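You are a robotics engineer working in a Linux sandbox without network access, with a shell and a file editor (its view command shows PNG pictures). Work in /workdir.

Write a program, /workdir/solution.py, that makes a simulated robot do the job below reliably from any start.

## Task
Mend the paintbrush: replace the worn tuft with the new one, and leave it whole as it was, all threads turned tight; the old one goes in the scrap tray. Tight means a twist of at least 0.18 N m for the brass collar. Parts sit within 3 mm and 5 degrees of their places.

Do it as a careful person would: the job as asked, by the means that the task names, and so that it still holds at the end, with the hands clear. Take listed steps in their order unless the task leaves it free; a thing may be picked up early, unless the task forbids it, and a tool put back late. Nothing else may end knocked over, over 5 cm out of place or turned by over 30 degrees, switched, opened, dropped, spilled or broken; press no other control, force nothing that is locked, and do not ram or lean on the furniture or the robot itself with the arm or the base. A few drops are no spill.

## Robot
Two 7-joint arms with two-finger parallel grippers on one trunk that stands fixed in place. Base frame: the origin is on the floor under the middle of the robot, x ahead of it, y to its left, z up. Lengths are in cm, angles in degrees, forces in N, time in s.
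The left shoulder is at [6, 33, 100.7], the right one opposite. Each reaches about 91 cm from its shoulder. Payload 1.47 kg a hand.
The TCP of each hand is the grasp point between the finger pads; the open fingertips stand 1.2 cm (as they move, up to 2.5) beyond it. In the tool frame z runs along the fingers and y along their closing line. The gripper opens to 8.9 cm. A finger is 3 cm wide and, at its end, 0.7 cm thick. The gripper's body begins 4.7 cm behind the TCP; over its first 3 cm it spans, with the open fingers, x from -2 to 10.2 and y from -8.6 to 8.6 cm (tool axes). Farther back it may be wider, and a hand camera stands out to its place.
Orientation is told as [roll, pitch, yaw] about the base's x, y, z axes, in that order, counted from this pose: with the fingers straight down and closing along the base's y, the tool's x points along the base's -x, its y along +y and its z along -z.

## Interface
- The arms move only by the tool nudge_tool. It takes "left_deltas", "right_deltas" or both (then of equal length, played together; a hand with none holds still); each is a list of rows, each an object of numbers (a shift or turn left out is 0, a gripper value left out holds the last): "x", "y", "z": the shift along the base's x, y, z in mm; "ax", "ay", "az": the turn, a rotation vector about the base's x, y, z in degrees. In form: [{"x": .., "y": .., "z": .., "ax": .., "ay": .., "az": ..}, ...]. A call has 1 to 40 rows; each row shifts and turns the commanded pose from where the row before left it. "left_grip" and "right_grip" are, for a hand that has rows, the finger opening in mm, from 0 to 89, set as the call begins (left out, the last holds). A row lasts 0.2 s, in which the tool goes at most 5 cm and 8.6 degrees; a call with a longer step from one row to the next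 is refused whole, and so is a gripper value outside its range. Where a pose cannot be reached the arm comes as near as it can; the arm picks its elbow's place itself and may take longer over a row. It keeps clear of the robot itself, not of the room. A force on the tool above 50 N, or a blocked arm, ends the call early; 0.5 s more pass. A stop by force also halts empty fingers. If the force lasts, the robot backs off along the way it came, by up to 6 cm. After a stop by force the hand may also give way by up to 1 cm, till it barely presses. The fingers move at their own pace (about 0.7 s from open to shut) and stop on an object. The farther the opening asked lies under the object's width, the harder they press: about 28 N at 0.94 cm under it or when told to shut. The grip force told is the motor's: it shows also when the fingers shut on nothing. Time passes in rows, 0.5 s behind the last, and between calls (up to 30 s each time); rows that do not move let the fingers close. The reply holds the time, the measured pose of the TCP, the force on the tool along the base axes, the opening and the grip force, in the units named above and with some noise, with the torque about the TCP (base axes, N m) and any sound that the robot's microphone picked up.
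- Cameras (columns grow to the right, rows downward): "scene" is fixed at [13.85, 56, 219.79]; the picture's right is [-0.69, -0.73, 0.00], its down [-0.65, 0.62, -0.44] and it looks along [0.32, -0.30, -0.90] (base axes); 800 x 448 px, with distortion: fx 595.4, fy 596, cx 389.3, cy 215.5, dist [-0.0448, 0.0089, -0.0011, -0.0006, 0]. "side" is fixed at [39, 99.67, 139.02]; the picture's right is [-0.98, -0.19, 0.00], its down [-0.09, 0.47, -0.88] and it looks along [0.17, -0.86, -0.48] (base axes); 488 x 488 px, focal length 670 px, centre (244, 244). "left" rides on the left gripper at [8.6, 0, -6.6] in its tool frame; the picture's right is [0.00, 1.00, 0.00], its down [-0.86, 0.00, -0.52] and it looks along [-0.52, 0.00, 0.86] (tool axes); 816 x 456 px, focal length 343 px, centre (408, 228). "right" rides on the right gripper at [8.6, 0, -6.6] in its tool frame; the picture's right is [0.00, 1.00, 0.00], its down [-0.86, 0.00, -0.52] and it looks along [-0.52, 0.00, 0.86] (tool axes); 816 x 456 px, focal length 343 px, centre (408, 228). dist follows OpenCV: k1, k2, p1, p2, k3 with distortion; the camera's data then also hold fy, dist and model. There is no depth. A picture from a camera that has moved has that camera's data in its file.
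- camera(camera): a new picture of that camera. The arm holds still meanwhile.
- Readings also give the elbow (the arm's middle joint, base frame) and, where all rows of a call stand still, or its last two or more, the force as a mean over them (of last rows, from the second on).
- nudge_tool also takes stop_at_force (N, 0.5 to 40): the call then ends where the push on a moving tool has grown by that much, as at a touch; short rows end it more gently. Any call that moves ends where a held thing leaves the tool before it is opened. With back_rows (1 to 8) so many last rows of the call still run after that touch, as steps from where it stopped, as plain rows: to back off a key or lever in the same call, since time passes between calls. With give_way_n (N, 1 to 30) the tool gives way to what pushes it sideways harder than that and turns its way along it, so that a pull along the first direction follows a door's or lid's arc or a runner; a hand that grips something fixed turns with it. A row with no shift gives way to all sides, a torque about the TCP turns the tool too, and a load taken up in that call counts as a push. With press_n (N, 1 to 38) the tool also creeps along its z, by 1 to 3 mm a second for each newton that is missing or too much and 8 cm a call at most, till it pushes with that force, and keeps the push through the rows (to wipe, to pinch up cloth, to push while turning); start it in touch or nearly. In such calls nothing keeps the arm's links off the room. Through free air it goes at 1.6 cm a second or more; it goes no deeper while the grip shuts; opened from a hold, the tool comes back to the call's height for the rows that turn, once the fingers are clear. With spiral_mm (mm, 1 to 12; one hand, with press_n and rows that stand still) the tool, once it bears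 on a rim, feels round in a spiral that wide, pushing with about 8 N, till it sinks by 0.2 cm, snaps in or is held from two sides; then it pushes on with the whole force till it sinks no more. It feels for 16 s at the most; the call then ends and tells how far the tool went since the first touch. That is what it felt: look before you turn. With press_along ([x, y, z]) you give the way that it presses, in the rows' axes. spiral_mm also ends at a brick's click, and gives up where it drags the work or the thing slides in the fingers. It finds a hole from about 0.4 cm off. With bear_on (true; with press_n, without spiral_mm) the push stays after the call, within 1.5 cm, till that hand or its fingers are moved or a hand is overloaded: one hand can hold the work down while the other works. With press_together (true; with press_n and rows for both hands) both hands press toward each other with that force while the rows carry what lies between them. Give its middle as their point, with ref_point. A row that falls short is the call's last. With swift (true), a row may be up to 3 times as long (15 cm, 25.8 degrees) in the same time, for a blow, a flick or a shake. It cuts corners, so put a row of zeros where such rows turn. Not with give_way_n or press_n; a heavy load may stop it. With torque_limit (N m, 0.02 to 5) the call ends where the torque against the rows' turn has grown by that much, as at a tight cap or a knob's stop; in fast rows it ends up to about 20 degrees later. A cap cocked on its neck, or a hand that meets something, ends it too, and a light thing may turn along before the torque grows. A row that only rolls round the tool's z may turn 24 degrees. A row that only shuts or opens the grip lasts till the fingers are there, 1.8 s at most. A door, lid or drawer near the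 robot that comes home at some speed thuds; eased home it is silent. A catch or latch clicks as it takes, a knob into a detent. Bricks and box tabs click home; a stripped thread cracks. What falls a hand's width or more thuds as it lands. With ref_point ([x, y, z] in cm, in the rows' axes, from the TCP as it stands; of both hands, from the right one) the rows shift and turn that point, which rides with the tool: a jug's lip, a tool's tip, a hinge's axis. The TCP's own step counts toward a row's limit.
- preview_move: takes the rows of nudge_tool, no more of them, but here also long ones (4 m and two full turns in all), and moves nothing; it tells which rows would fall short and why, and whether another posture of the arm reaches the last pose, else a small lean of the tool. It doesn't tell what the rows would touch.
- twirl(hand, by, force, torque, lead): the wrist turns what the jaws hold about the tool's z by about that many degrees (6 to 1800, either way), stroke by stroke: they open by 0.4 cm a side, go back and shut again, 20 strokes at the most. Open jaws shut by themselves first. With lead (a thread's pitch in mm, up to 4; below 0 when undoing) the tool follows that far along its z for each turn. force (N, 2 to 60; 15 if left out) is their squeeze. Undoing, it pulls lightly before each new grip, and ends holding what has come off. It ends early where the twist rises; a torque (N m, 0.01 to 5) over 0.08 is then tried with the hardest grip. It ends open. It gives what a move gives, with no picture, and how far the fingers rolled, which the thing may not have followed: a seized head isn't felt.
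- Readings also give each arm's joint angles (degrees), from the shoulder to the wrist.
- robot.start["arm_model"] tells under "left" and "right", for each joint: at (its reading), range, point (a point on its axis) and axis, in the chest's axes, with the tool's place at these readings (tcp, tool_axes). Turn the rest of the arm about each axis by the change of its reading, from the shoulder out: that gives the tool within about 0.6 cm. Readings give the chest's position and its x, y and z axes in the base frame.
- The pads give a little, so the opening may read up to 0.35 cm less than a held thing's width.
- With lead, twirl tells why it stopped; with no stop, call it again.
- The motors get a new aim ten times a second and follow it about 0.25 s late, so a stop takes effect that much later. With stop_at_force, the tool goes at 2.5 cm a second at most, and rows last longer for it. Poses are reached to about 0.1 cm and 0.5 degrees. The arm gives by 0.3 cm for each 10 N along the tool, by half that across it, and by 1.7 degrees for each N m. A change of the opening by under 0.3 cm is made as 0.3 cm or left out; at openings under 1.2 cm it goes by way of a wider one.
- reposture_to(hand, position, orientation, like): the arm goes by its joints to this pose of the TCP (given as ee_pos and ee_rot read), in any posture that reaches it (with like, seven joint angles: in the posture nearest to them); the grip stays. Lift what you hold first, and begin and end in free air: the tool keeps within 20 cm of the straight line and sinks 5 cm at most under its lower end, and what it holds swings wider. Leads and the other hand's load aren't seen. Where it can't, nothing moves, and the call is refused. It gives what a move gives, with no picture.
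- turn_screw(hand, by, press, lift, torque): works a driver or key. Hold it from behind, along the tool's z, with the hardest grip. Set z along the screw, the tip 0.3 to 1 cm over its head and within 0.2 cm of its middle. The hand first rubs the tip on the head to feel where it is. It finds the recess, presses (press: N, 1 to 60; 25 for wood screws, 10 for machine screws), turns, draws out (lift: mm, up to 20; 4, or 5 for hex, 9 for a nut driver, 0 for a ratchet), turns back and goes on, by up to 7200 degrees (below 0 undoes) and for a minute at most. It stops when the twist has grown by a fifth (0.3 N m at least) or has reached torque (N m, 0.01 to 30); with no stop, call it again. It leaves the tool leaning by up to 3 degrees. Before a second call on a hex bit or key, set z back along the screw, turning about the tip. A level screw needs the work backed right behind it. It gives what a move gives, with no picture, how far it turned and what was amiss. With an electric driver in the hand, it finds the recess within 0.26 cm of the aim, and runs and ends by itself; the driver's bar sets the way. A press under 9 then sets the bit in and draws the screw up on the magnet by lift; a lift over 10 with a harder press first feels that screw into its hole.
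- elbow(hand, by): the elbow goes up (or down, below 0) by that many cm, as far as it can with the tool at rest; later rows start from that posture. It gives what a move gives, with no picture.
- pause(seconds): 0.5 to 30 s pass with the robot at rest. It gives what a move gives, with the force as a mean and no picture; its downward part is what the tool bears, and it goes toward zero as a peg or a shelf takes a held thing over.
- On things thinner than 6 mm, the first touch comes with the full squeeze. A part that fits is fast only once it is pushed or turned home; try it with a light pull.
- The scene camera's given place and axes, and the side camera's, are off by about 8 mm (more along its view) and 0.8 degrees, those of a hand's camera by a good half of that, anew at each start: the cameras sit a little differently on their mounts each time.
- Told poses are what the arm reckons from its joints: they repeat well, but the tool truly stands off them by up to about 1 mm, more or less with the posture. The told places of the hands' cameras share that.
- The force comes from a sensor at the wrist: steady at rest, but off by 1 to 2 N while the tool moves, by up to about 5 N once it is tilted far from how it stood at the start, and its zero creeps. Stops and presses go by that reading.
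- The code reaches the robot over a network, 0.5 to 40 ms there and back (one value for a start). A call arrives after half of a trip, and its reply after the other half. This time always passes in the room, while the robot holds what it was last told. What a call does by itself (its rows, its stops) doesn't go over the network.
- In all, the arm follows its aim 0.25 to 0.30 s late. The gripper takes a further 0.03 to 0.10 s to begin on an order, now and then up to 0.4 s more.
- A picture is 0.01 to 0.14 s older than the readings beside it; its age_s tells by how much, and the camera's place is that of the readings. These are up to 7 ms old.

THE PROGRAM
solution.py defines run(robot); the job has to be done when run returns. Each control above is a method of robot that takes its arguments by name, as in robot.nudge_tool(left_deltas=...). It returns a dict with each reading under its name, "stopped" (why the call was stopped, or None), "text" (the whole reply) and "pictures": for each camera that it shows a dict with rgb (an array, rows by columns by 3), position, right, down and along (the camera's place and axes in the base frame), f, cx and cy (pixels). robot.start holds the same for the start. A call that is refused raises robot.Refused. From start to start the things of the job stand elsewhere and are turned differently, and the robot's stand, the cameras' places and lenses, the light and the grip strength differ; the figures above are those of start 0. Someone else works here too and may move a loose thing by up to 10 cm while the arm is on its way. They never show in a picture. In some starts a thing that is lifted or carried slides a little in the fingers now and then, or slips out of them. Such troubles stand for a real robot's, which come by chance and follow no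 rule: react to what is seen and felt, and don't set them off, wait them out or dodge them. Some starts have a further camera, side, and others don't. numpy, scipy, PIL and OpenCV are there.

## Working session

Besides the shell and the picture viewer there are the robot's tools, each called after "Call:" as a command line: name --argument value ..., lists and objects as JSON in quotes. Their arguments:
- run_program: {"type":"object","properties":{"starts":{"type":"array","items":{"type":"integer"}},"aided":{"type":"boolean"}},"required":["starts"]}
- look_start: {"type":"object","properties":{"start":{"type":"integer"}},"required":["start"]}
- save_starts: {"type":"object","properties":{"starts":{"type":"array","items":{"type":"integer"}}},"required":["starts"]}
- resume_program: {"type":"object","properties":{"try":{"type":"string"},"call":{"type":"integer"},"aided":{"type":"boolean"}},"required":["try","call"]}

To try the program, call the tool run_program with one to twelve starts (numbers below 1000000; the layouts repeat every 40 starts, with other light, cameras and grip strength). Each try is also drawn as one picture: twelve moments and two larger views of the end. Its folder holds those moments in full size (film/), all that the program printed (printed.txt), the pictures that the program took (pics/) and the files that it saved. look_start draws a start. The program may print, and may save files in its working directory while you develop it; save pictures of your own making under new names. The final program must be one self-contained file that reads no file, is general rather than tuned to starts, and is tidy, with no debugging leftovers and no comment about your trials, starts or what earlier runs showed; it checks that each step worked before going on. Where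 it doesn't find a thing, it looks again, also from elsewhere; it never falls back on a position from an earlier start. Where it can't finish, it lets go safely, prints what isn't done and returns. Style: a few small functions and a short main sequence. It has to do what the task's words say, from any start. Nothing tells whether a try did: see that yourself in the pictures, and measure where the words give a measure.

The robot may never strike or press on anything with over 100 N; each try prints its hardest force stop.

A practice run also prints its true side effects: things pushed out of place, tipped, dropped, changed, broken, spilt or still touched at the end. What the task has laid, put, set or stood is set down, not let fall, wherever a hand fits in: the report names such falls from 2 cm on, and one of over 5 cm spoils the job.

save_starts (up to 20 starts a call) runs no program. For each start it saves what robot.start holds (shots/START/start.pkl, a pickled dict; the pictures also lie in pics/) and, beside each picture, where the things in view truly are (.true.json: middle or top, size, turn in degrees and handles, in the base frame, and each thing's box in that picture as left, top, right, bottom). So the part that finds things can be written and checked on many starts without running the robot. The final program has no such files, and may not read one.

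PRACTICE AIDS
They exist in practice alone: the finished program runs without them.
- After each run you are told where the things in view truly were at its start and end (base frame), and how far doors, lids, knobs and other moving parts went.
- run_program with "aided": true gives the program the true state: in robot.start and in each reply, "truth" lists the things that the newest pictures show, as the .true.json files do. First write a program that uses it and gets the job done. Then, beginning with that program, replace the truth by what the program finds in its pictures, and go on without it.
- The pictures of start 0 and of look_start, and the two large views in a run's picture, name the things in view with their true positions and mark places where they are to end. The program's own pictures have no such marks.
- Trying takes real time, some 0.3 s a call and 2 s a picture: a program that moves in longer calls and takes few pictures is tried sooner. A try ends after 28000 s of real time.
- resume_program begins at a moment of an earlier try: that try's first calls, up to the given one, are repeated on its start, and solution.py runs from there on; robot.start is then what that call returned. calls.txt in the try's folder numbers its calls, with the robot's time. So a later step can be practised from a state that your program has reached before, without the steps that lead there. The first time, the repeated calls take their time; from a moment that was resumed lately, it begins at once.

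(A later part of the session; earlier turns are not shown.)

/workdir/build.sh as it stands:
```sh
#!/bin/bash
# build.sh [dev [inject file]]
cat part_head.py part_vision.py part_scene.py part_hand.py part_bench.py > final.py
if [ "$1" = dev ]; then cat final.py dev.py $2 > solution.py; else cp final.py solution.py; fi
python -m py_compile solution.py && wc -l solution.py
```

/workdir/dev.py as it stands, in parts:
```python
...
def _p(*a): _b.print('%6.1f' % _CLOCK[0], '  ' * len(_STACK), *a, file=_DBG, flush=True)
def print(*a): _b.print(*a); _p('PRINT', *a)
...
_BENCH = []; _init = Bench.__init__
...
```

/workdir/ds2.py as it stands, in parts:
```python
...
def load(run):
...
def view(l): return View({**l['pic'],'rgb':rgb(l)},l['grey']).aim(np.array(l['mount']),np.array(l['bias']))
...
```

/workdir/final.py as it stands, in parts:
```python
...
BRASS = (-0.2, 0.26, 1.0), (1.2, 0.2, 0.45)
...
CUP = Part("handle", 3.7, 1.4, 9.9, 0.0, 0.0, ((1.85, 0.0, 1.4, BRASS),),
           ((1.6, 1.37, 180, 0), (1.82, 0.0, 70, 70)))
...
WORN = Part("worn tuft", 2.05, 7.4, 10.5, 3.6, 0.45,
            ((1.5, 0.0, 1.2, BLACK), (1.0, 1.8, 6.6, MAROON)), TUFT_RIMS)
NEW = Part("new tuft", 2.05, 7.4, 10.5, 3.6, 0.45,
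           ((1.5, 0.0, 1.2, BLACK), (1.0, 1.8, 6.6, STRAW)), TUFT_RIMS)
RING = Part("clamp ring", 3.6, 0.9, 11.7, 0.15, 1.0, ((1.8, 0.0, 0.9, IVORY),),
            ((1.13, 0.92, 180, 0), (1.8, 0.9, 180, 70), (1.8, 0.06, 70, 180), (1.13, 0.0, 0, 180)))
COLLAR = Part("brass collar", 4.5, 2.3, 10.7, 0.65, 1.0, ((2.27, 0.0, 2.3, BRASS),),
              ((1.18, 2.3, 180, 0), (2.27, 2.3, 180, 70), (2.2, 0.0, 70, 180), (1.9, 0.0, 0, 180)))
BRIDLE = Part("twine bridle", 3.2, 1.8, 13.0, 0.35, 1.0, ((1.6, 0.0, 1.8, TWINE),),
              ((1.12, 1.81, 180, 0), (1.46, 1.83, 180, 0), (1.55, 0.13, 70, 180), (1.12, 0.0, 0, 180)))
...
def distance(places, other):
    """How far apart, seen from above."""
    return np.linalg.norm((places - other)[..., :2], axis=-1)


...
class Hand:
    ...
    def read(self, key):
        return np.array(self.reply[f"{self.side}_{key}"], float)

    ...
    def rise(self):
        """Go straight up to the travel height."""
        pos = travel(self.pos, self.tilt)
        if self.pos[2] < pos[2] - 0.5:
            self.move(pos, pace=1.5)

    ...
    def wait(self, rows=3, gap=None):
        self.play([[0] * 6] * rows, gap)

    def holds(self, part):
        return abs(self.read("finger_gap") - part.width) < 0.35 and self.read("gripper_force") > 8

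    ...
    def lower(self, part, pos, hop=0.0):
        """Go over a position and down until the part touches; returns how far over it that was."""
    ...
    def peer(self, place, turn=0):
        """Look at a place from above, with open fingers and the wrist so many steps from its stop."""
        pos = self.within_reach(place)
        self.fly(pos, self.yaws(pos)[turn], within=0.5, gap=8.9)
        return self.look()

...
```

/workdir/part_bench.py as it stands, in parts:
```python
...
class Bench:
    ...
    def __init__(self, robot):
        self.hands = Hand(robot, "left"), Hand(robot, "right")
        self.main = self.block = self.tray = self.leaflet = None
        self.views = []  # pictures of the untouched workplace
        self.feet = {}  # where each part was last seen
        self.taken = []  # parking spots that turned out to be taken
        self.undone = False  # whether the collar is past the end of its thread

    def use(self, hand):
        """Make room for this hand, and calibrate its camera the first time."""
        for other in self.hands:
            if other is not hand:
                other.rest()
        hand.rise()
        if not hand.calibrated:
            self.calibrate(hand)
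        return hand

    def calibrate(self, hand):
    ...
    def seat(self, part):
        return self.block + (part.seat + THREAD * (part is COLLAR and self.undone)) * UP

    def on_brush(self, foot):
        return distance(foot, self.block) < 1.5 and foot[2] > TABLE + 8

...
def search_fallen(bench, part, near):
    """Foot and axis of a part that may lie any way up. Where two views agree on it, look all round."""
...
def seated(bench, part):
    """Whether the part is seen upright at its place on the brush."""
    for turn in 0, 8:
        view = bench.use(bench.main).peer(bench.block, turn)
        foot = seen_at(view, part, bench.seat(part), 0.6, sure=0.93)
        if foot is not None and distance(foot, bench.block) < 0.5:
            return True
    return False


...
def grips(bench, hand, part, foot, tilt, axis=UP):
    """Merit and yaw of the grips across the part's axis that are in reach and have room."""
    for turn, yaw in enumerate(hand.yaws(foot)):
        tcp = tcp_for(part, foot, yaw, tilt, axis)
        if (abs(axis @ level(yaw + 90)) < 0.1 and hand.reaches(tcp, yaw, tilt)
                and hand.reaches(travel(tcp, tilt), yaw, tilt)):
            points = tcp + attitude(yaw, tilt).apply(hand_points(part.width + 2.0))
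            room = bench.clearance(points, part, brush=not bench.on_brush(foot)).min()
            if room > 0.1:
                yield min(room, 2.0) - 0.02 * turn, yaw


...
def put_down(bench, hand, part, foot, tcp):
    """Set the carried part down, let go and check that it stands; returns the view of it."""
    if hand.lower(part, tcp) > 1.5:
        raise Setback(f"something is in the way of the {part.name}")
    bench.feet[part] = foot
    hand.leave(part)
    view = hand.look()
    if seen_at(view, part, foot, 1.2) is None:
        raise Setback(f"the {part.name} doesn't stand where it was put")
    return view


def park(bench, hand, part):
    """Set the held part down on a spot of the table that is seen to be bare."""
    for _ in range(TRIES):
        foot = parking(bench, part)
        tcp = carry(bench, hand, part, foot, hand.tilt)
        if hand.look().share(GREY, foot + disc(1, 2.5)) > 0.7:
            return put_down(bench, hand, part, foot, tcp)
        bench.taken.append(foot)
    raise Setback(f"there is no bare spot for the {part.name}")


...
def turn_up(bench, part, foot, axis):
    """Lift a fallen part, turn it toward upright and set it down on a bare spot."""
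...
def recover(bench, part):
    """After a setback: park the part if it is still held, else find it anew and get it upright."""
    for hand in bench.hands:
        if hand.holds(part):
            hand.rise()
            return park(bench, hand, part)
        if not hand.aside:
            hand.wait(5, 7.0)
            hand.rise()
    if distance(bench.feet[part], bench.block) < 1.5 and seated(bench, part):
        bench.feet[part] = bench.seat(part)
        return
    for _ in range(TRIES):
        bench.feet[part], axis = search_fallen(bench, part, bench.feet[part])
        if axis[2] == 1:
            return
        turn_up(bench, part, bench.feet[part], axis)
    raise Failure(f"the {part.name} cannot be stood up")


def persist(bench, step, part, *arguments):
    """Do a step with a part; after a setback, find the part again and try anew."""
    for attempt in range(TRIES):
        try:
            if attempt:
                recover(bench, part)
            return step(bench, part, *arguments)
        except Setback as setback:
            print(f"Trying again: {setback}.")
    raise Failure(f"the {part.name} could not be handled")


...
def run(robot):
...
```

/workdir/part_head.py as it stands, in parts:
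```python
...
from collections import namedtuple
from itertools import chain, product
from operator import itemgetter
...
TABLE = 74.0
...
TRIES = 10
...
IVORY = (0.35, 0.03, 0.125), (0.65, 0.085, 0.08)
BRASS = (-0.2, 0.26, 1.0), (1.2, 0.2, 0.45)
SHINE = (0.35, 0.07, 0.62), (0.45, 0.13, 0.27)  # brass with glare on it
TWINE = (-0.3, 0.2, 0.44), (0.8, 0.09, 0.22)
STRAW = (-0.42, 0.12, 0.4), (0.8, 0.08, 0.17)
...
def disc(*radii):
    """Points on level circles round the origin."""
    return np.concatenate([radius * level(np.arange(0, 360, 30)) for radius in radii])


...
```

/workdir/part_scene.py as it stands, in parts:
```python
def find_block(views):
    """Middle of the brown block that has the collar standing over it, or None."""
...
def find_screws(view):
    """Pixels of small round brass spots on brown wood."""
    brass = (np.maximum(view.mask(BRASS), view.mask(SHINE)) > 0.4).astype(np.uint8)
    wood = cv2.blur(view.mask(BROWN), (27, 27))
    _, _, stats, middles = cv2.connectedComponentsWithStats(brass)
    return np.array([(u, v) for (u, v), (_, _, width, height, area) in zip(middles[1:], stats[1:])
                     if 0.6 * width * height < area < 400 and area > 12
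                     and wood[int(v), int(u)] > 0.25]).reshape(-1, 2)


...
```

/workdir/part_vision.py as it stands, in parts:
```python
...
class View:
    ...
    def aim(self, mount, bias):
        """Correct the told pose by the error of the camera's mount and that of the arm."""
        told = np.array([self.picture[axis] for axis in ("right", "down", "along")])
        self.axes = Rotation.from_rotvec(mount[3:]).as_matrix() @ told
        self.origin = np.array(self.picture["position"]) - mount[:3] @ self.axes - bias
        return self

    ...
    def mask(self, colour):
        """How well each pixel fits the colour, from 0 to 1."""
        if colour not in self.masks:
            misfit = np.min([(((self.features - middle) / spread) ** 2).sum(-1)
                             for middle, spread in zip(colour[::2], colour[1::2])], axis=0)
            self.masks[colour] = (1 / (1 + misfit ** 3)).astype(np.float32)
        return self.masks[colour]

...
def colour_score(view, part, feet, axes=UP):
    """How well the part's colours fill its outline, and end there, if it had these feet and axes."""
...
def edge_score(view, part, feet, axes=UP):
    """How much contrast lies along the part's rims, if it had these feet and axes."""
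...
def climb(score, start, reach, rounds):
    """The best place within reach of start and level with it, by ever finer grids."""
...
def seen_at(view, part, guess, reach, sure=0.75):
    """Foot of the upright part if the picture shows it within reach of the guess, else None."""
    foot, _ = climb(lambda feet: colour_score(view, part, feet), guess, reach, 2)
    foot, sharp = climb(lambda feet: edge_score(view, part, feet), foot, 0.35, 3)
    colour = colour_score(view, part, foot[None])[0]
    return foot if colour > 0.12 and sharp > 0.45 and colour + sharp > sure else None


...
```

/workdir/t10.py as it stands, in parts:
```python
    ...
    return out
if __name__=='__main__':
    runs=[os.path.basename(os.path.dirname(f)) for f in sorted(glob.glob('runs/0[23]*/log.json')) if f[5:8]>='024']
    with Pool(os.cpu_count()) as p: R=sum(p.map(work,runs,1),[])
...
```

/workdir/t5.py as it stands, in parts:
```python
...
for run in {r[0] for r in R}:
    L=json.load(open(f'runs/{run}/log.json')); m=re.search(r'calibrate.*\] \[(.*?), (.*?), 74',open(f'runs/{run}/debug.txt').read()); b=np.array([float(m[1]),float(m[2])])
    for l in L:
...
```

View /workdir/v/a.png

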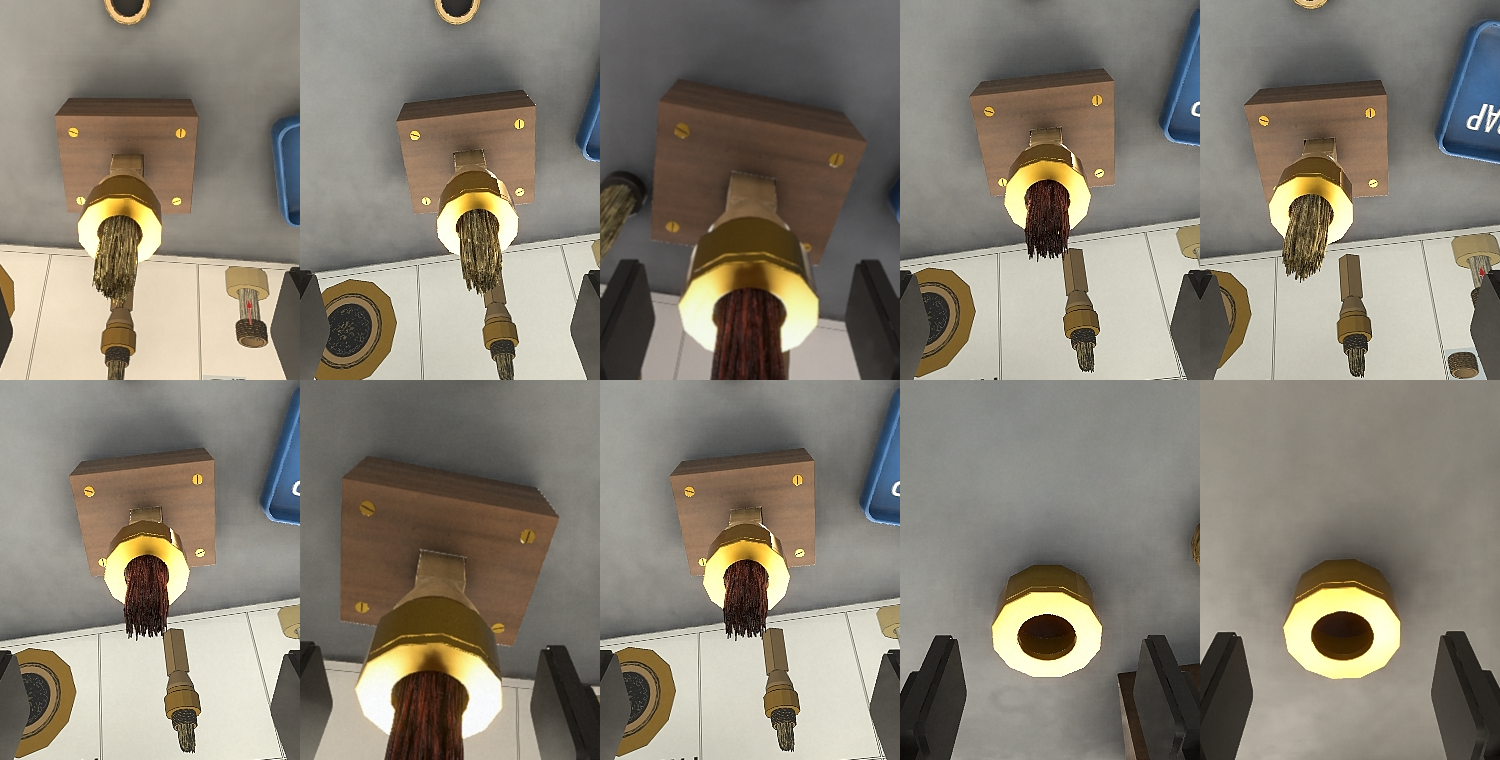

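```bash
cd /workdir && cat > t11.py <<'E'
from ds2 import *
from multiprocessing import Pool
import pickle,re,ast
cv2.setNumThreads(1)
U3=BRASS[:2]+((0.5,0.0,0.55),(0.35,0.12,0.3))
PARTS={p.name:p for p in (CUP,WORN,NEW,RING,COLLAR,BRIDLE)}
def A(v,p,g,reach):
    f,_=climb(lambda f:colour_score(v,p,f),g,reach,2)
    return climb(lambda f:edge_score(v,p,f),f,.35,3)
def C(v,p,g,reach):
    f,_=climb(lambda f:colour_score(v,p,f)+edge_score(v,p,f),g,reach,2)
    return climb(lambda f:edge_score(v,p,f),f,.12,2)
def D(v,p,g,reach):
    f,_=climb(lambda f:colour_score(v,p,f),g,reach,1)
    f,_=climb(lambda f:colour_score(v,p,f)+edge_score(v,p,f),f,.5,1)
    return climb(lambda f:edge_score(v,p,f),f,.15,2)
def E(v,p,g,reach):
    f,_=climb(lambda f:colour_score(v,p,f),g,reach,1)
    f,_=climb(lambda f:colour_score(v,p,f)+2*edge_score(v,p,f),f,.5,3)
    return f,edge_score(v,p,f[None])[0]
def work(run):
    out=[]
    try: L=load(run)
    except Exception as e: return out
    rng=np.random.default_rng(0)
    for line in open(f'runs/{run}/debug.txt'):
        m=re.match(r'\s*([\d.]+)\s+< seen_at  (.*?) (\[.*?\]) ([\d.]+) = (None|\[.*?\]) true (\[.*?\]) ([\d.]+) tilt (\d+)',line)
        if not m: continue
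        t=float(m[1]); ls=[l for l in L if abs(l['t']-t)<.051]
        if len(ls)!=1 or ls[0]['tag'].startswith('survey'): continue
        l=ls[0]; p=PARTS[m[2]]; g=np.array(ast.literal_eval(m[3])); reach=float(m[4]); tr=np.array(ast.literal_eval(m[6])+[0])
        pos=distance(tr,g)<reach+.2 and int(m[8])<10 and (p is CUP or abs(float(m[7])-g[2])<.45)
        q=p._replace(bodies=tuple(b[:3]+(U3,) for b in p.bodies)) if p in (CUP,COLLAR) else p
        v=view(l); r={}
        for k,(fn,pp) in dict(old=(A,p),A=(A,q),C=(C,q),D=(D,q),E=(E,q)).items():
            f,e=fn(v,pp,g,reach); r[k]=(colour_score(v,pp,f[None])[0],e,distance(f,tr))
        out.append((p.name,bool(pos),'brush' if g[2]>82 else 'table',l['file'],l['tag'],r))
    return out
if __name__=='__main__':
    runs=[os.path.basename(os.path.dirname(f)) for f in sorted(glob.glob('runs/0[23]*/log.json')) if f[5:8]>='024']
    with Pool(os.cpu_count()) as p: R=sum(p.map(work,runs,1),[])
    pickle.dump(R,open('t11.pkl','wb'))
    for key in sorted({r[:3] for r in R}):
        for k in R[0][5]:
            a=np.array([r[5][k] for r in R if r[:3]==key]); q=[0,2,50] if key[1] else [50,100]
            if not key[1] and k not in('old','D'): continue
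            print(*key,k,len(a),'col',np.percentile(a[:,0],q).round(2),'edge',np.percentile(a[:,1],q).round(2),'sum',np.percentile(a[:,0]+a[:,1],q).round(2),*(('err',np.percentile(a[:,2],[50,95,100]).round(2)) if key[1] else ()))
E
time python t11.py
```

```text
brass collar False brush old 24 col [0.2  0.33] edge [0.46 0.51] sum [0.64 0.84]
brass collar False brush D 24 col [0.25 0.41] edge [0.44 0.51] sum [0.68 0.88]
brass collar False table old 4 col [0.   0.08] edge [0.05 0.14] sum [0.05 0.22]
brass collar False table D 4 col [0.   0.13] edge [0.09 0.17] sum [0.09 0.3 ]
brass collar True brush old 271 col [0.11 0.15 0.59] edge [0.46 0.47 0.65] sum [0.6  0.64 1.24] err [0.09 0.31 1.05]
brass collar True brush A 271 col [0.19 0.27 0.6 ] edge [0.47 0.58 0.65] sum [0.86 0.95 1.25] err [0.09 0.22 0.37]
brass collar True brush C 271 col [0.19 0.27 0.6 ] edge [0.55 0.58 0.65] sum [0.92 0.96 1.25] err [0.1  0.22 0.36]
brass collar True brush D 271 col [0.19 0.27 0.6 ] edge [0.55 0.58 0.65] sum [0.92 0.96 1.25] err [0.1  0.22 0.37]
brass collar True brush E 271 col [0.2  0.27 0.6 ] edge [0.55 0.58 0.65] sum [0.93 0.96 1.25] err [0.1  0.21 0.36]
brass collar True table old 104 col [0.2  0.4  0.81] edge [0.51 0.73 0.79] sum [0.71 1.21 1.57] err [0.1  0.21 0.3 ]
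brass collar True table A 104 col [0.3  0.52 0.81] edge [0.51 0.73 0.79] sum [0.81 1.34 1.57] err [0.1  0.21 0.3 ]
brass collar True table C 104 col [0.25 0.52 0.81] edge [0.72 0.74 0.79] sum [1.08 1.34 1.57] err [0.1 0.2 0.3]
brass collar True table D 104 col [0.25 0.52 0.81] edge [0.72 0.74 0.79] sum [1.08 1.34 1.57] err [0.1  0.2  0.29]
brass collar True table E 104 col [0.25 0.52 0.85] edge [0.7  0.7  0.77] sum [1.08 1.34 1.61] err [0.1  0.2  0.27]
clamp ring False brush old 2 col [0.32 0.63] edge [0.59 0.65] sum [0.91 1.28]
clamp ring False brush D 2 col [0.33 0.63] edge [0.58 0.65] sum [0.91 1.28]
clamp ring False table old 5 col [0.84 0.85] edge [0.79 0.82] sum [1.64 1.66]
clamp ring False table D 5 col [0.84 0.85] edge [0.79 0.82] sum [1.64 1.66]
clamp ring True brush old 83 col [0.64 0.64 0.67] edge [0.59 0.61 0.68] sum [1.28 1.28 1.34] err [0.1  0.18 0.28]
clamp ring True brush A 83 col [0.64 0.64 0.67] edge [0.59 0.61 0.68] sum [1.28 1.28 1.34] err [0.1  0.18 0.28]
clamp ring True brush C 83 col [0.64 0.64 0.67] edge [0.59 0.61 0.68] sum [1.28 1.28 1.34] err [0.1  0.18 0.28]
clamp ring True brush D 83 col [0.64 0.64 0.67] edge [0.59 0.61 0.68] sum [1.28 1.28 1.34] err [0.1  0.19 0.29]
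clamp ring True brush E 83 col [0.64 0.64 0.67] edge [0.59 0.61 0.68] sum [1.28 1.28 1.34] err [0.1  0.18 0.29]
clamp ring True table old 80 col [0.7  0.76 0.85] edge [0.74 0.75 0.81] sum [1.47 1.54 1.67] err [0.09 0.16 0.27]
clamp ring True table A 80 col [0.7  0.76 0.85] edge [0.74 0.75 0.81] sum [1.47 1.54 1.67] err [0.09 0.16 0.27]
clamp ring True table C 80 col [0.7  0.76 0.85] edge [0.74 0.75 0.81] sum [1.47 1.54 1.67] err [0.09 0.16 0.27]
clamp ring True table D 80 col [0.7  0.76 0.85] edge [0.73 0.75 0.81] sum [1.47 1.54 1.67] err [0.09 0.16 0.27]
clamp ring True table E 80 col [0.7  0.77 0.85] edge [0.73 0.75 0.81] sum [1.47 1.54 1.67] err [0.09 0.15 0.27]
handle True brush old 27 col [0.45 0.46 0.52] edge [0.58 0.59 0.68] sum [1.09 1.09 1.23] err [0.09 0.24 0.58]
handle True brush A 27 col [0.47 0.47 0.52] edge [0.58 0.59 0.68] sum [1.09 1.09 1.23] err [0.09 0.21 0.25]
handle True brush C 27 col [0.46 0.47 0.54] edge [0.56 0.58 0.66] sum [1.1  1.11 1.23] err [0.11 0.57 0.63]
handle True brush D 27 col [0.46 0.47 0.52] edge [0.52 0.55 0.68] sum [1.08 1.08 1.23] err [0.09 0.27 0.57]
handle True brush E 27 col [0.49 0.49 0.66] edge [0.51 0.52 0.64] sum [1.13 1.15 1.27] err [0.14 0.45 0.55]
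new tuft True brush old 58 col [0.2  0.22 0.39] edge [0.72 0.72 0.75] sum [0.93 0.97 1.15] err [0.09 0.23 0.59]
new tuft True brush A 58 col [0.2  0.22 0.39] edge [0.72 0.72 0.75] sum [0.93 0.97 1.15] err [0.09 0.23 0.59]
new tuft True brush C 58 col [0.2  0.25 0.4 ] edge [0.68 0.7  0.75] sum [0.93 0.99 1.15] err [0.09 0.17 0.23]
new tuft True brush D 58 col [0.24 0.27 0.4 ] edge [0.68 0.7  0.75] sum [0.99 1.   1.15] err [0.09 0.16 0.22]
new tuft True brush E 58 col [0.24 0.27 0.42] edge [0.68 0.69 0.75] sum [0.99 1.03 1.16] err [0.09 0.17 0.39]
new tuft True table old 58 col [0.5  0.51 0.65] edge [0.54 0.63 0.69] sum [1.17 1.2  1.34] err [0.12 0.22 0.29]
new tuft True table A 58 col [0.5  0.51 0.65] edge [0.54 0.63 0.69] sum [1.17 1.2  1.34] err [0.12 0.22 0.29]
new tuft True table C 58 col [0.5  0.51 0.64] edge [0.54 0.63 0.69] sum [1.17 1.2  1.34] err [0.12 0.22 0.29]
new tuft True table D 58 col [0.5  0.5  0.65] edge [0.54 0.63 0.69] sum [1.17 1.2  1.34] err [0.12 0.22 0.28]
new tuft True table E 58 col [0.5  0.51 0.65] edge [0.54 0.63 0.69] sum [1.17 1.2  1.35] err [0.13 0.25 0.29]
twine bridle False brush old 12 col [0.06 0.15] edge [0.5  0.54] sum [0.57 0.63]
twine bridle False brush D 12 col [0.06 0.15] edge [0.49 0.53] sum [0.55 0.63]
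twine bridle False table old 12 col [0.73 0.95] edge [0.73 0.76] sum [1.48 1.64]
twine bridle False table D 12 col [0.74 0.95] edge [0.73 0.76] sum [1.48 1.64]
twine bridle True brush old 67 col [0.51 0.53 0.62] edge [0.55 0.56 0.62] sum [1.16 1.17 1.25] err [0.09 0.16 0.21]
twine bridle True brush A 67 col [0.51 0.53 0.62] edge [0.55 0.56 0.62] sum [1.16 1.17 1.25] err [0.09 0.16 0.21]
twine bridle True brush C 67 col [0.52 0.53 0.62] edge [0.55 0.56 0.62] sum [1.16 1.17 1.25] err [0.09 0.16 0.21]
twine bridle True brush D 67 col [0.51 0.53 0.62] edge [0.55 0.56 0.62] sum [1.16 1.17 1.25] err [0.09 0.16 0.21]
twine bridle True brush E 67 col [0.52 0.54 0.63] edge [0.55 0.55 0.62] sum [1.17 1.18 1.25] err [0.09 0.17 0.18]
twine bridle True table old 74 col [0.55 0.56 0.74] edge [0.65 0.67 0.73] sum [1.3  1.33 1.47] err [0.09 0.16 0.19]
twine bridle True table A 74 col [0.55 0.56 0.74] edge [0.65 0.67 0.73] sum [1.3  1.33 1.47] err [0.09 0.16 0.19]
twine bridle True table C 74 col [0.55 0.56 0.74] edge [0.65 0.67 0.73] sum [1.3  1.33 1.47] err [0.09 0.16 0.19]
twine bridle True table D 74 col [0.54 0.56 0.74] edge [0.65 0.67 0.73] sum [1.3  1.33 1.47] err [0.09 0.16 0.19]
twine bridle True table E 74 col [0.71 0.72 0.82] edge [0.64 0.67 0.71] sum [1.42 1.45 1.54] err [0.12 0.22 0.27]
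worn tuft False brush old 4 col [0. 0.] edge [0.6  0.64] sum [0.6  0.64]
worn tuft False brush D 4 col [0. 0.] edge [0.64 0.65] sum [0.64 0.65]
worn tuft True brush old 31 col [0.18 0.2  0.42] edge [0.69 0.7  0.74] sum [0.91 0.95 1.15] err [0.09 0.22 0.22]
worn tuft True brush A 31 col [0.18 0.2  0.42] edge [0.69 0.7  0.74] sum [0.91 0.95 1.15] err [0.09 0.22 0.22]
worn tuft True brush C 31 col [0.2  0.24 0.42] edge [0.69 0.7  0.74] sum [0.92 0.97 1.15] err [0.09 0.18 0.22]
worn tuft True brush D 31 col [0.26 0.27 0.42] edge [0.69 0.69 0.74] sum [0.98 0.99 1.15] err [0.09 0.18 0.22]
worn tuft True brush E 31 col [0.24 0.26 0.44] edge [0.68 0.68 0.73] sum [0.96 0.99 1.17] err [0.09 0.21 0.29]
worn tuft True table old 29 col [0.4  0.42 0.53] edge [0.65 0.65 0.7 ] sum [1.11 1.13 1.23] err [0.1  0.21 0.22]
worn tuft True table A 29 col [0.4  0.42 0.53] edge [0.65 0.65 0.7 ] sum [1.11 1.13 1.23] err [0.1  0.21 0.22]
worn tuft True table C 29 col [0.4  0.41 0.53] edge [0.65 0.65 0.7 ] sum [1.11 1.13 1.23] err [0.1  0.21 0.22]
worn tuft True table D 29 col [0.4  0.42 0.53] edge [0.65 0.65 0.7 ] sum [1.11 1.13 1.23] err [0.1  0.21 0.22]
worn tuft True table E 29 col [0.41 0.42 0.54] edge [0.64 0.65 0.7 ] sum [1.12 1.13 1.24] err [0.1  0.19 0.24]
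real	1m50.995s
user	3m26.758s
sys	0m2.425s
```

```bash
cd /workdir && python - <<'E'
s=open('t11.py').read()
s=s.replace("def work(run):","""def F(v,p,g,reach):
    f,_=climb(lambda f:colour_score(v,p,f),g,reach,1)
    f,_=climb(lambda f:colour_score(v,p,f)+3*edge_score(v,p,f),f,.5,1)
    return climb(lambda f:edge_score(v,p,f),f,.2,2)
def G(v,p,g,reach):
    f,_=climb(lambda f:colour_score(v,p,f),g,reach,1)
    return climb(lambda f:edge_score(v,p,f),f,.4,3)
def work(run):""").replace("dict(old=(A,p),A=(A,q),C=(C,q),D=(D,q),E=(E,q))","dict(D=(D,q),F=(F,q),G=(G,q))").replace("if not key[1] and k not in('old','D'): continue","if key[2]=='table' and not key[1]: continue")
open('t11.py','w').write(s)
E
python t11.py | cut -c1-160
```

```text
brass collar False brush D 24 col [0.25 0.41] edge [0.44 0.51] sum [0.68 0.88]
brass collar False brush F 24 col [0.24 0.34] edge [0.45 0.52] sum [0.67 0.86]
brass collar False brush G 24 col [0.18 0.34] edge [0.46 0.52] sum [0.64 0.86]
brass collar True brush D 271 col [0.19 0.27 0.6 ] edge [0.55 0.58 0.65] sum [0.92 0.96 1.25] err [0.1  0.22 0.37]
brass collar True brush F 271 col [0.19 0.27 0.6 ] edge [0.55 0.58 0.65] sum [0.92 0.96 1.25] err [0.09 0.22 0.36]
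brass collar True brush G 271 col [0.19 0.27 0.6 ] edge [0.55 0.58 0.65] sum [0.91 0.95 1.25] err [0.1  0.22 0.37]
brass collar True table D 104 col [0.25 0.52 0.81] edge [0.72 0.74 0.79] sum [1.08 1.34 1.57] err [0.1  0.2  0.29]
brass collar True table F 104 col [0.25 0.52 0.81] edge [0.72 0.74 0.79] sum [1.08 1.34 1.57] err [0.1  0.2  0.31]
brass collar True table G 104 col [0.25 0.52 0.81] edge [0.72 0.74 0.79] sum [1.08 1.34 1.57] err [0.1 0.2 0.3]
clamp ring False brush D 2 col [0.33 0.63] edge [0.58 0.65] sum [0.91 1.28]
clamp ring False brush F 2 col [0.32 0.63] edge [0.59 0.65] sum [0.9  1.28]
clamp ring False brush G 2 col [0.32 0.63] edge [0.59 0.65] sum [0.91 1.28]
clamp ring True brush D 83 col [0.64 0.64 0.67] edge [0.59 0.61 0.68] sum [1.28 1.28 1.34] err [0.1  0.19 0.29]
clamp ring True brush F 83 col [0.64 0.64 0.67] edge [0.59 0.61 0.68] sum [1.27 1.28 1.34] err [0.1  0.19 0.28]
clamp ring True brush G 83 col [0.64 0.64 0.67] edge [0.59 0.61 0.68] sum [1.28 1.28 1.34] err [0.1  0.18 0.28]
clamp ring True table D 80 col [0.7  0.76 0.85] edge [0.73 0.75 0.81] sum [1.47 1.54 1.67] err [0.09 0.16 0.27]
clamp ring True table F 80 col [0.7  0.76 0.85] edge [0.73 0.75 0.81] sum [1.47 1.54 1.67] err [0.09 0.16 0.28]
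clamp ring True table G 80 col [0.7  0.76 0.85] edge [0.74 0.75 0.81] sum [1.47 1.54 1.67] err [0.09 0.16 0.27]
handle True brush D 27 col [0.46 0.47 0.52] edge [0.52 0.55 0.68] sum [1.08 1.08 1.23] err [0.09 0.27 0.57]
handle True brush F 27 col [0.47 0.48 0.52] edge [0.58 0.58 0.68] sum [1.08 1.09 1.24] err [0.1  0.55 0.58]
handle True brush G 27 col [0.46 0.46 0.52] edge [0.58 0.59 0.68] sum [1.08 1.09 1.23] err [0.09 0.22 0.24]
new tuft True brush D 58 col [0.24 0.27 0.4 ] edge [0.68 0.7  0.75] sum [0.99 1.   1.15] err [0.09 0.16 0.22]
new tuft True brush F 58 col [0.21 0.24 0.39] edge [0.72 0.72 0.75] sum [0.97 0.99 1.15] err [0.09 0.25 0.59]
new tuft True brush G 58 col [0.2  0.21 0.39] edge [0.72 0.72 0.75] sum [0.93 0.96 1.15] err [0.09 0.4  0.6 ]
new tuft True table D 58 col [0.5  0.5  0.65] edge [0.54 0.63 0.69] sum [1.17 1.2  1.34] err [0.12 0.22 0.28]
new tuft True table F 58 col [0.5  0.5  0.64] edge [0.54 0.63 0.69] sum [1.17 1.2  1.34] err [0.12 0.22 0.28]
new tuft True table G 58 col [0.5  0.5  0.64] edge [0.54 0.63 0.69] sum [1.17 1.19 1.34] err [0.11 0.22 0.29]
twine bridle False brush D 12 col [0.06 0.15] edge [0.49 0.53] sum [0.55 0.63]
twine bridle False brush F 12 col [0.07 0.15] edge [0.5  0.54] sum [0.57 0.64]
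twine bridle False brush G 12 col [0.06 0.15] edge [0.5  0.54] sum [0.57 0.63]
twine bridle True brush D 67 col [0.51 0.53 0.62] edge [0.55 0.56 0.62] sum [1.16 1.17 1.25] err [0.09 0.16 0.21]
twine bridle True brush F 67 col [0.51 0.52 0.62] edge [0.55 0.56 0.62] sum [1.16 1.17 1.25] err [0.09 0.16 0.21]
twine bridle True brush G 67 col [0.51 0.52 0.62] edge [0.55 0.56 0.62] sum [1.16 1.17 1.25] err [0.09 0.16 0.21]
twine bridle True table D 74 col [0.54 0.56 0.74] edge [0.65 0.67 0.73] sum [1.3  1.33 1.47] err [0.09 0.16 0.19]
twine bridle True table F 74 col [0.54 0.56 0.74] edge [0.65 0.67 0.73] sum [1.3  1.33 1.47] err [0.09 0.16 0.19]
twine bridle True table G 74 col [0.54 0.56 0.74] edge [0.65 0.67 0.73] sum [1.3  1.33 1.47] err [0.09 0.16 0.19]
worn tuft False brush D 4 col [0. 0.] edge [0.64 0.65] sum [0.64 0.65]
worn tuft False brush F 4 col [0. 0.] edge [0.64 0.66] sum [0.64 0.66]
worn tuft False brush G 4 col [0. 0.] edge [0.63 0.67] sum [0.63 0.67]
worn tuft True brush D 31 col [0.26 0.27 0.42] edge [0.69 0.69 0.74] sum [0.98 0.99 1.15] err [0.09 0.18 0.22]
worn tuft True brush F 31 col [0.19 0.23 0.42] edge [0.69 0.7  0.74] sum [0.91 0.97 1.15] err [0.09 0.19 0.21]
worn tuft True brush G 31 col [0.18 0.2  0.42] edge [0.67 0.68 0.74] sum [0.91 0.95 1.15] err [0.1  0.21 0.22]
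worn tuft True table D 29 col [0.4  0.42 0.53] edge [0.65 0.65 0.7 ] sum [1.11 1.13 1.23] err [0.1  0.21 0.22]
worn tuft True table F 29 col [0.4  0.41 0.53] edge [0.65 0.65 0.7 ] sum [1.11 1.12 1.23] err [0.11 0.22 0.31]
worn tuft True table G 29 col [0.4  0.42 0.53] edge [0.65 0.65 0.7 ] sum [1.11 1.12 1.23] err [0.1  0.22 0.31]
```

```bash
cd /workdir && python - <<'E'
def sub(f,a,b):
    s=open(f).read(); assert s.count(a)==1,(f,a); open(f,'w').write(s.replace(a,b))
sub('part_head.py',"""BRASS = (-0.2, 0.26, 1.0), (1.2, 0.2, 0.45)
SHINE = (0.35, 0.07, 0.62), (0.45, 0.13, 0.27)  # brass with glare on it
""","""BRASS = (-0.2, 0.26, 1.0), (1.2, 0.2, 0.45), (0.45, 0.02, 0.57), (0.42, 0.13, 0.3)  # plain, and with glare
""")
sub('part_scene.py',"(np.maximum(view.mask(BRASS), view.mask(SHINE)) > 0.4)","(view.mask(BRASS) > 0.4)")
sub('part_vision.py',"""    foot, _ = climb(lambda feet: colour_score(view, part, feet), guess, reach, 2)
    foot, sharp = climb(lambda feet: edge_score(view, part, feet), foot, 0.35, 3)
    colour = colour_score(view, part, foot[None])[0]
""","""    colours, edges = partial(colour_score, view, part), partial(edge_score, view, part)
    foot, _ = climb(colours, guess, reach, 1)
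    foot, _ = climb(lambda feet: colours(feet) + edges(feet), foot, 0.5, 1)
    foot, sharp = climb(edges, foot, 0.15, 2)
    colour = colours(foot[None])[0]
""")
sub('part_head.py',"from itertools","from functools import partial\nfrom itertools")
b='part_bench.py'
sub(b,"""    for turn in 0, 8:
        view = bench.use(bench.main).peer(bench.block, turn)
        foot = seen_at(view, part, bench.seat(part), 0.6, sure=0.93)
        if foot is not None and distance(foot, bench.block) < 0.5:""","""    for turn in 0, 8, 16, 24:
        view = bench.use(bench.main).peer(bench.block, turn)
        foot = seen_at(view, part, bench.seat(part), 0.6, sure=1.0)
        if foot is not None and distance(foot, bench.block) < 0.6:""")
sub(b,"""    for hand in bench.hands:
        if hand.holds(part):
            hand.rise()
            return park(bench, hand, part)
        if not hand.aside:
            hand.wait(5, 7.0)
            hand.rise()
    if distance(bench.feet[part], bench.block) < 1.5 and seated(bench, part):
        bench.feet[part] = bench.seat(part)
        return
    for _ in range(TRIES):
        bench.feet[part], axis = search_fallen(bench, part, bench.feet[part])
        if axis[2] == 1:
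            return
        turn_up(bench, part, bench.feet[part], axis)
""","""    hand = bench.active
    if hand.holds(part):
        hand.rise()
        return park(bench, hand, part)
    hand.wait(5, 7.0)
    hand.rise()
    near = hand.pos
    if (bench.on_brush(bench.feet[part]) or distance(near, bench.block) < 5) and seated(bench, part):
        bench.feet[part] = bench.seat(part)
        return
    for _ in range(TRIES):
        bench.feet[part], axis = search_fallen(bench, part, near)
        if axis[2] == 1:
            return
        turn_up(bench, part, bench.feet[part], axis)
        near = bench.feet[part]
""")
sub(b,"self.main = self.block = self.tray = self.leaflet = None","self.main = self.active = self.block = self.tray = self.leaflet = None")
sub(b,"""        hand.rise()
        if not hand.calibrated:""","""        self.active = hand
        hand.rise()
        if not hand.calibrated:""")
sub(b,"""        self.undone = False  # whether the collar is past the end of its thread
""","""        self.undone = False  # whether the collar is past the end of its thread
        self.turn = 0  # the wrist's preferred step from its stop; each new try comes from another side
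""")
sub(b,"yield min(room, 2.0) - 0.02 * turn, yaw","yield min(room, 2.0) - 0.02 * abs(turn - bench.turn), yaw")
sub(b,"""    for attempt in range(TRIES):
        try:""","""    for attempt in range(TRIES):
        bench.turn = 8 * (attempt % 3)
        try:""")
sub(b,"""    if hand.lower(part, tcp) > 1.5:
""","""    if hand.lower(part, tcp) > 1.5:
        bench.taken.append(foot)
""")
sub(b,"disc(1, 2.5)) > 0.7:","disc(1, 2.5)) > 0.85:")
E
./build.sh; grep -h "share grey" runs/0[23]*/debug.txt | awk '{print $NF}' | sort -n | head -20 | tr '\n' ' '; cat > t12.py <<'E'
from ds2 import *
from multiprocessing import Pool
cv2.setNumThreads(1)
NEWB=BRASS; OLDB=BRASS[:2]+((0.35, 0.07, 0.62), (0.45, 0.13, 0.27))
def work(run):
    global BRASS
    try: L=load(run)
    except Exception as e: return None
    blk=[l['truth']['paintbrush handle']['centre'] for l in L if 'paintbrush handle' in l['truth']]
    if not blk or run[:3]=='036': return None
    blk=np.array([*blk[0][:2],TABLE]); S=[l for l in L if l['tag']=='survey']
    V=[view(l).aim(np.zeros(6),np.zeros(3)) for l in S]
    b=find_block(V[:2]); out=[run,None if b is None else round(distance(b,blk),1)]
    for BRASS in OLDB,NEWB:
        r=calibrate(V[-4:],b if b is not None else blk)
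        out+=[sum(len(find_screws(v)) for v in V[-4:]),None if r is None else round(distance(r[1],blk),2)]
    return out
if __name__=='__main__':
    runs=[os.path.basename(os.path.dirname(f)) for f in sorted(glob.glob('runs/0[23]*/log.json')) if f[5:8]>='024']
    with Pool(os.cpu_count()) as p: R=[r for r in p.map(work,runs,1) if r]
    print(); print(' | '.join(' '.join(str(x) for x in r)[9:] for r in R))
E
python t12.py
```

```text
1002 solution.py
0.70 0.70 0.71 0.75 0.83 0.90 0.92 0.93 0.93 0.93 0.94 0.94 0.94 0.94 0.94 0.95 0.95 0.95 0.95 0.95 
110 0.5 11 0.14 11 0.14 | 203 0.5 13 0.07 13 0.07 | 204 1.4 13 0.14 13 0.14 | 205 0.7 13 0.02 13 0.02 | 206 0.5 11 0.09 11 0.09 | 1009 0.7 13 0.13 13 0.13 | 1011 1.0 12 0.02 12 0.02 | 300 0.5 13 0.05 13 0.05 | 301 0.7 13 0.14 13 0.14 | 302 0.7 13 0.09 13 0.09 | 303 1.0 12 0.03 12 0.03 | 304 0.7 13 0.01 13 0.01 | 305 0.5 13 0.04 13 0.04 | 306 1.1 11 0.12 11 0.12 | 307 0.0 13 0.07 13 0.07 | 308 0.5 13 0.11 13 0.11 | 309 0.7 12 0.09 12 0.09 | 300 0.5 13 0.05 13 0.05 | 301 0.7 13 0.07 13 0.07 | 303 1.0 12 0.03 12 0.03 | 310 0.5 12 0.1 12 0.1 | 311 1.6 13 0.08 13 0.08 | 312 0.7 13 0.09 13 0.09 | 313 0.5 12 0.22 12 0.22 | 314 0.5 13 0.13 13 0.13 | 315 0.5 13 0.04 13 0.04 | 316 0.7 13 0.11 13 0.11 | 317 0.7 10 0.03 10 0.03 | 318 1.1 13 0.04 13 0.04 | 319 0.7 13 0.03 13 0.03 | 332 1.0 12 0.12 12 0.12 | 333 0.7 13 0.05 13 0.05 | 334 1.4 13 0.16 13 0.16 | 335 0.0 13 0.06 13 0.06 | 336 0.7 13 0.14 13 0.14 | 337 0.7 13 0.11 13 0.11 | 338 0.5 13 0.13 13 0.13 | 339 0.7 12 0.1 12 0.1 | 340 1.1 13 0.1 13 0.1 | 341 0.7 13 0.07 13 0.07 | 342 1.0 13 0.11 13 0.11 | 343 0.0 12 0.12 12 0.12 | 410 None 12 0.12 12 0.12 | 411 0.0 12 0.06 12 0.06 | 412 1.8 13 0.09 13 0.09 | 413 1.1 11 0.08 11 0.08 | 414 0.0 13 0.11 13 0.11 | 415 0.0 12 0.15 12 0.15
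```

```bash
cd /workdir && grep find_block runs/037_start410/debug.txt; cat > inj6.py <<'E'

# injected drops over the brush, in lifts and in lowerings
_DONE = {}; _RNG = []
def _inject(spy, name, k):
    if name != 'nudge_tool' or not _BENCH or _BENCH[0].block is None: return
    side = 'left' if 'left_deltas' in k else 'right'
    h = [x for x in _BENCH[0].hands if x.side == side][0]; rows = k[side + '_deltas']
    if not _RNG: _RNG.append(np.random.default_rng(int(abs(h.pos[0] * h.pos[1]) * 1000)))
    dz = sum(r['z'] for r in rows); rng = _RNG[0]
    if distance(h.pos, _BENCH[0].block) > 2 or abs(dz) < 30 or h.read('gripper_force') < 8 or 'comes_off' in _STACK: return
    part = min((NEW, RING, COLLAR, BRIDLE), key=lambda p: abs(p.width - h.read('finger_gap')))
    key = part.name, dz > 0
    if key in _DONE: return
    _DONE[key] = True
    if rng.random() > (0.25 if dz > 0 else 0.7): return
    n = int(rng.integers(1, len(rows))) if dz > 0 else int(rng.integers(len(rows) // 4, len(rows) - 2))
    jog = rng.uniform(-0.7, 0.7, 2)
    spy.r.nudge_tool(**{side + '_deltas': rows[:n] + [{'x': float(jog[0]), 'y': float(jog[1])}]})
    k[side + '_deltas'] = rows[n:] + [{'z': 0}] * 3 if dz > 0 else [{'z': 0}] * 5
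    k[side + '_grip'] = 10 * part.width + 7
    _p('INJECT drop', key, n, len(rows), np.round(jog, 1))
E
./build.sh dev inj6.py
```

```text
   2.9    < find_block ( ) = None 
   7.9    < find_block () = None 
  15.2    < find_block () = None 
  22.5    < find_block () = [60.0, -9.5, 74.0] 
1109 solution.py
```

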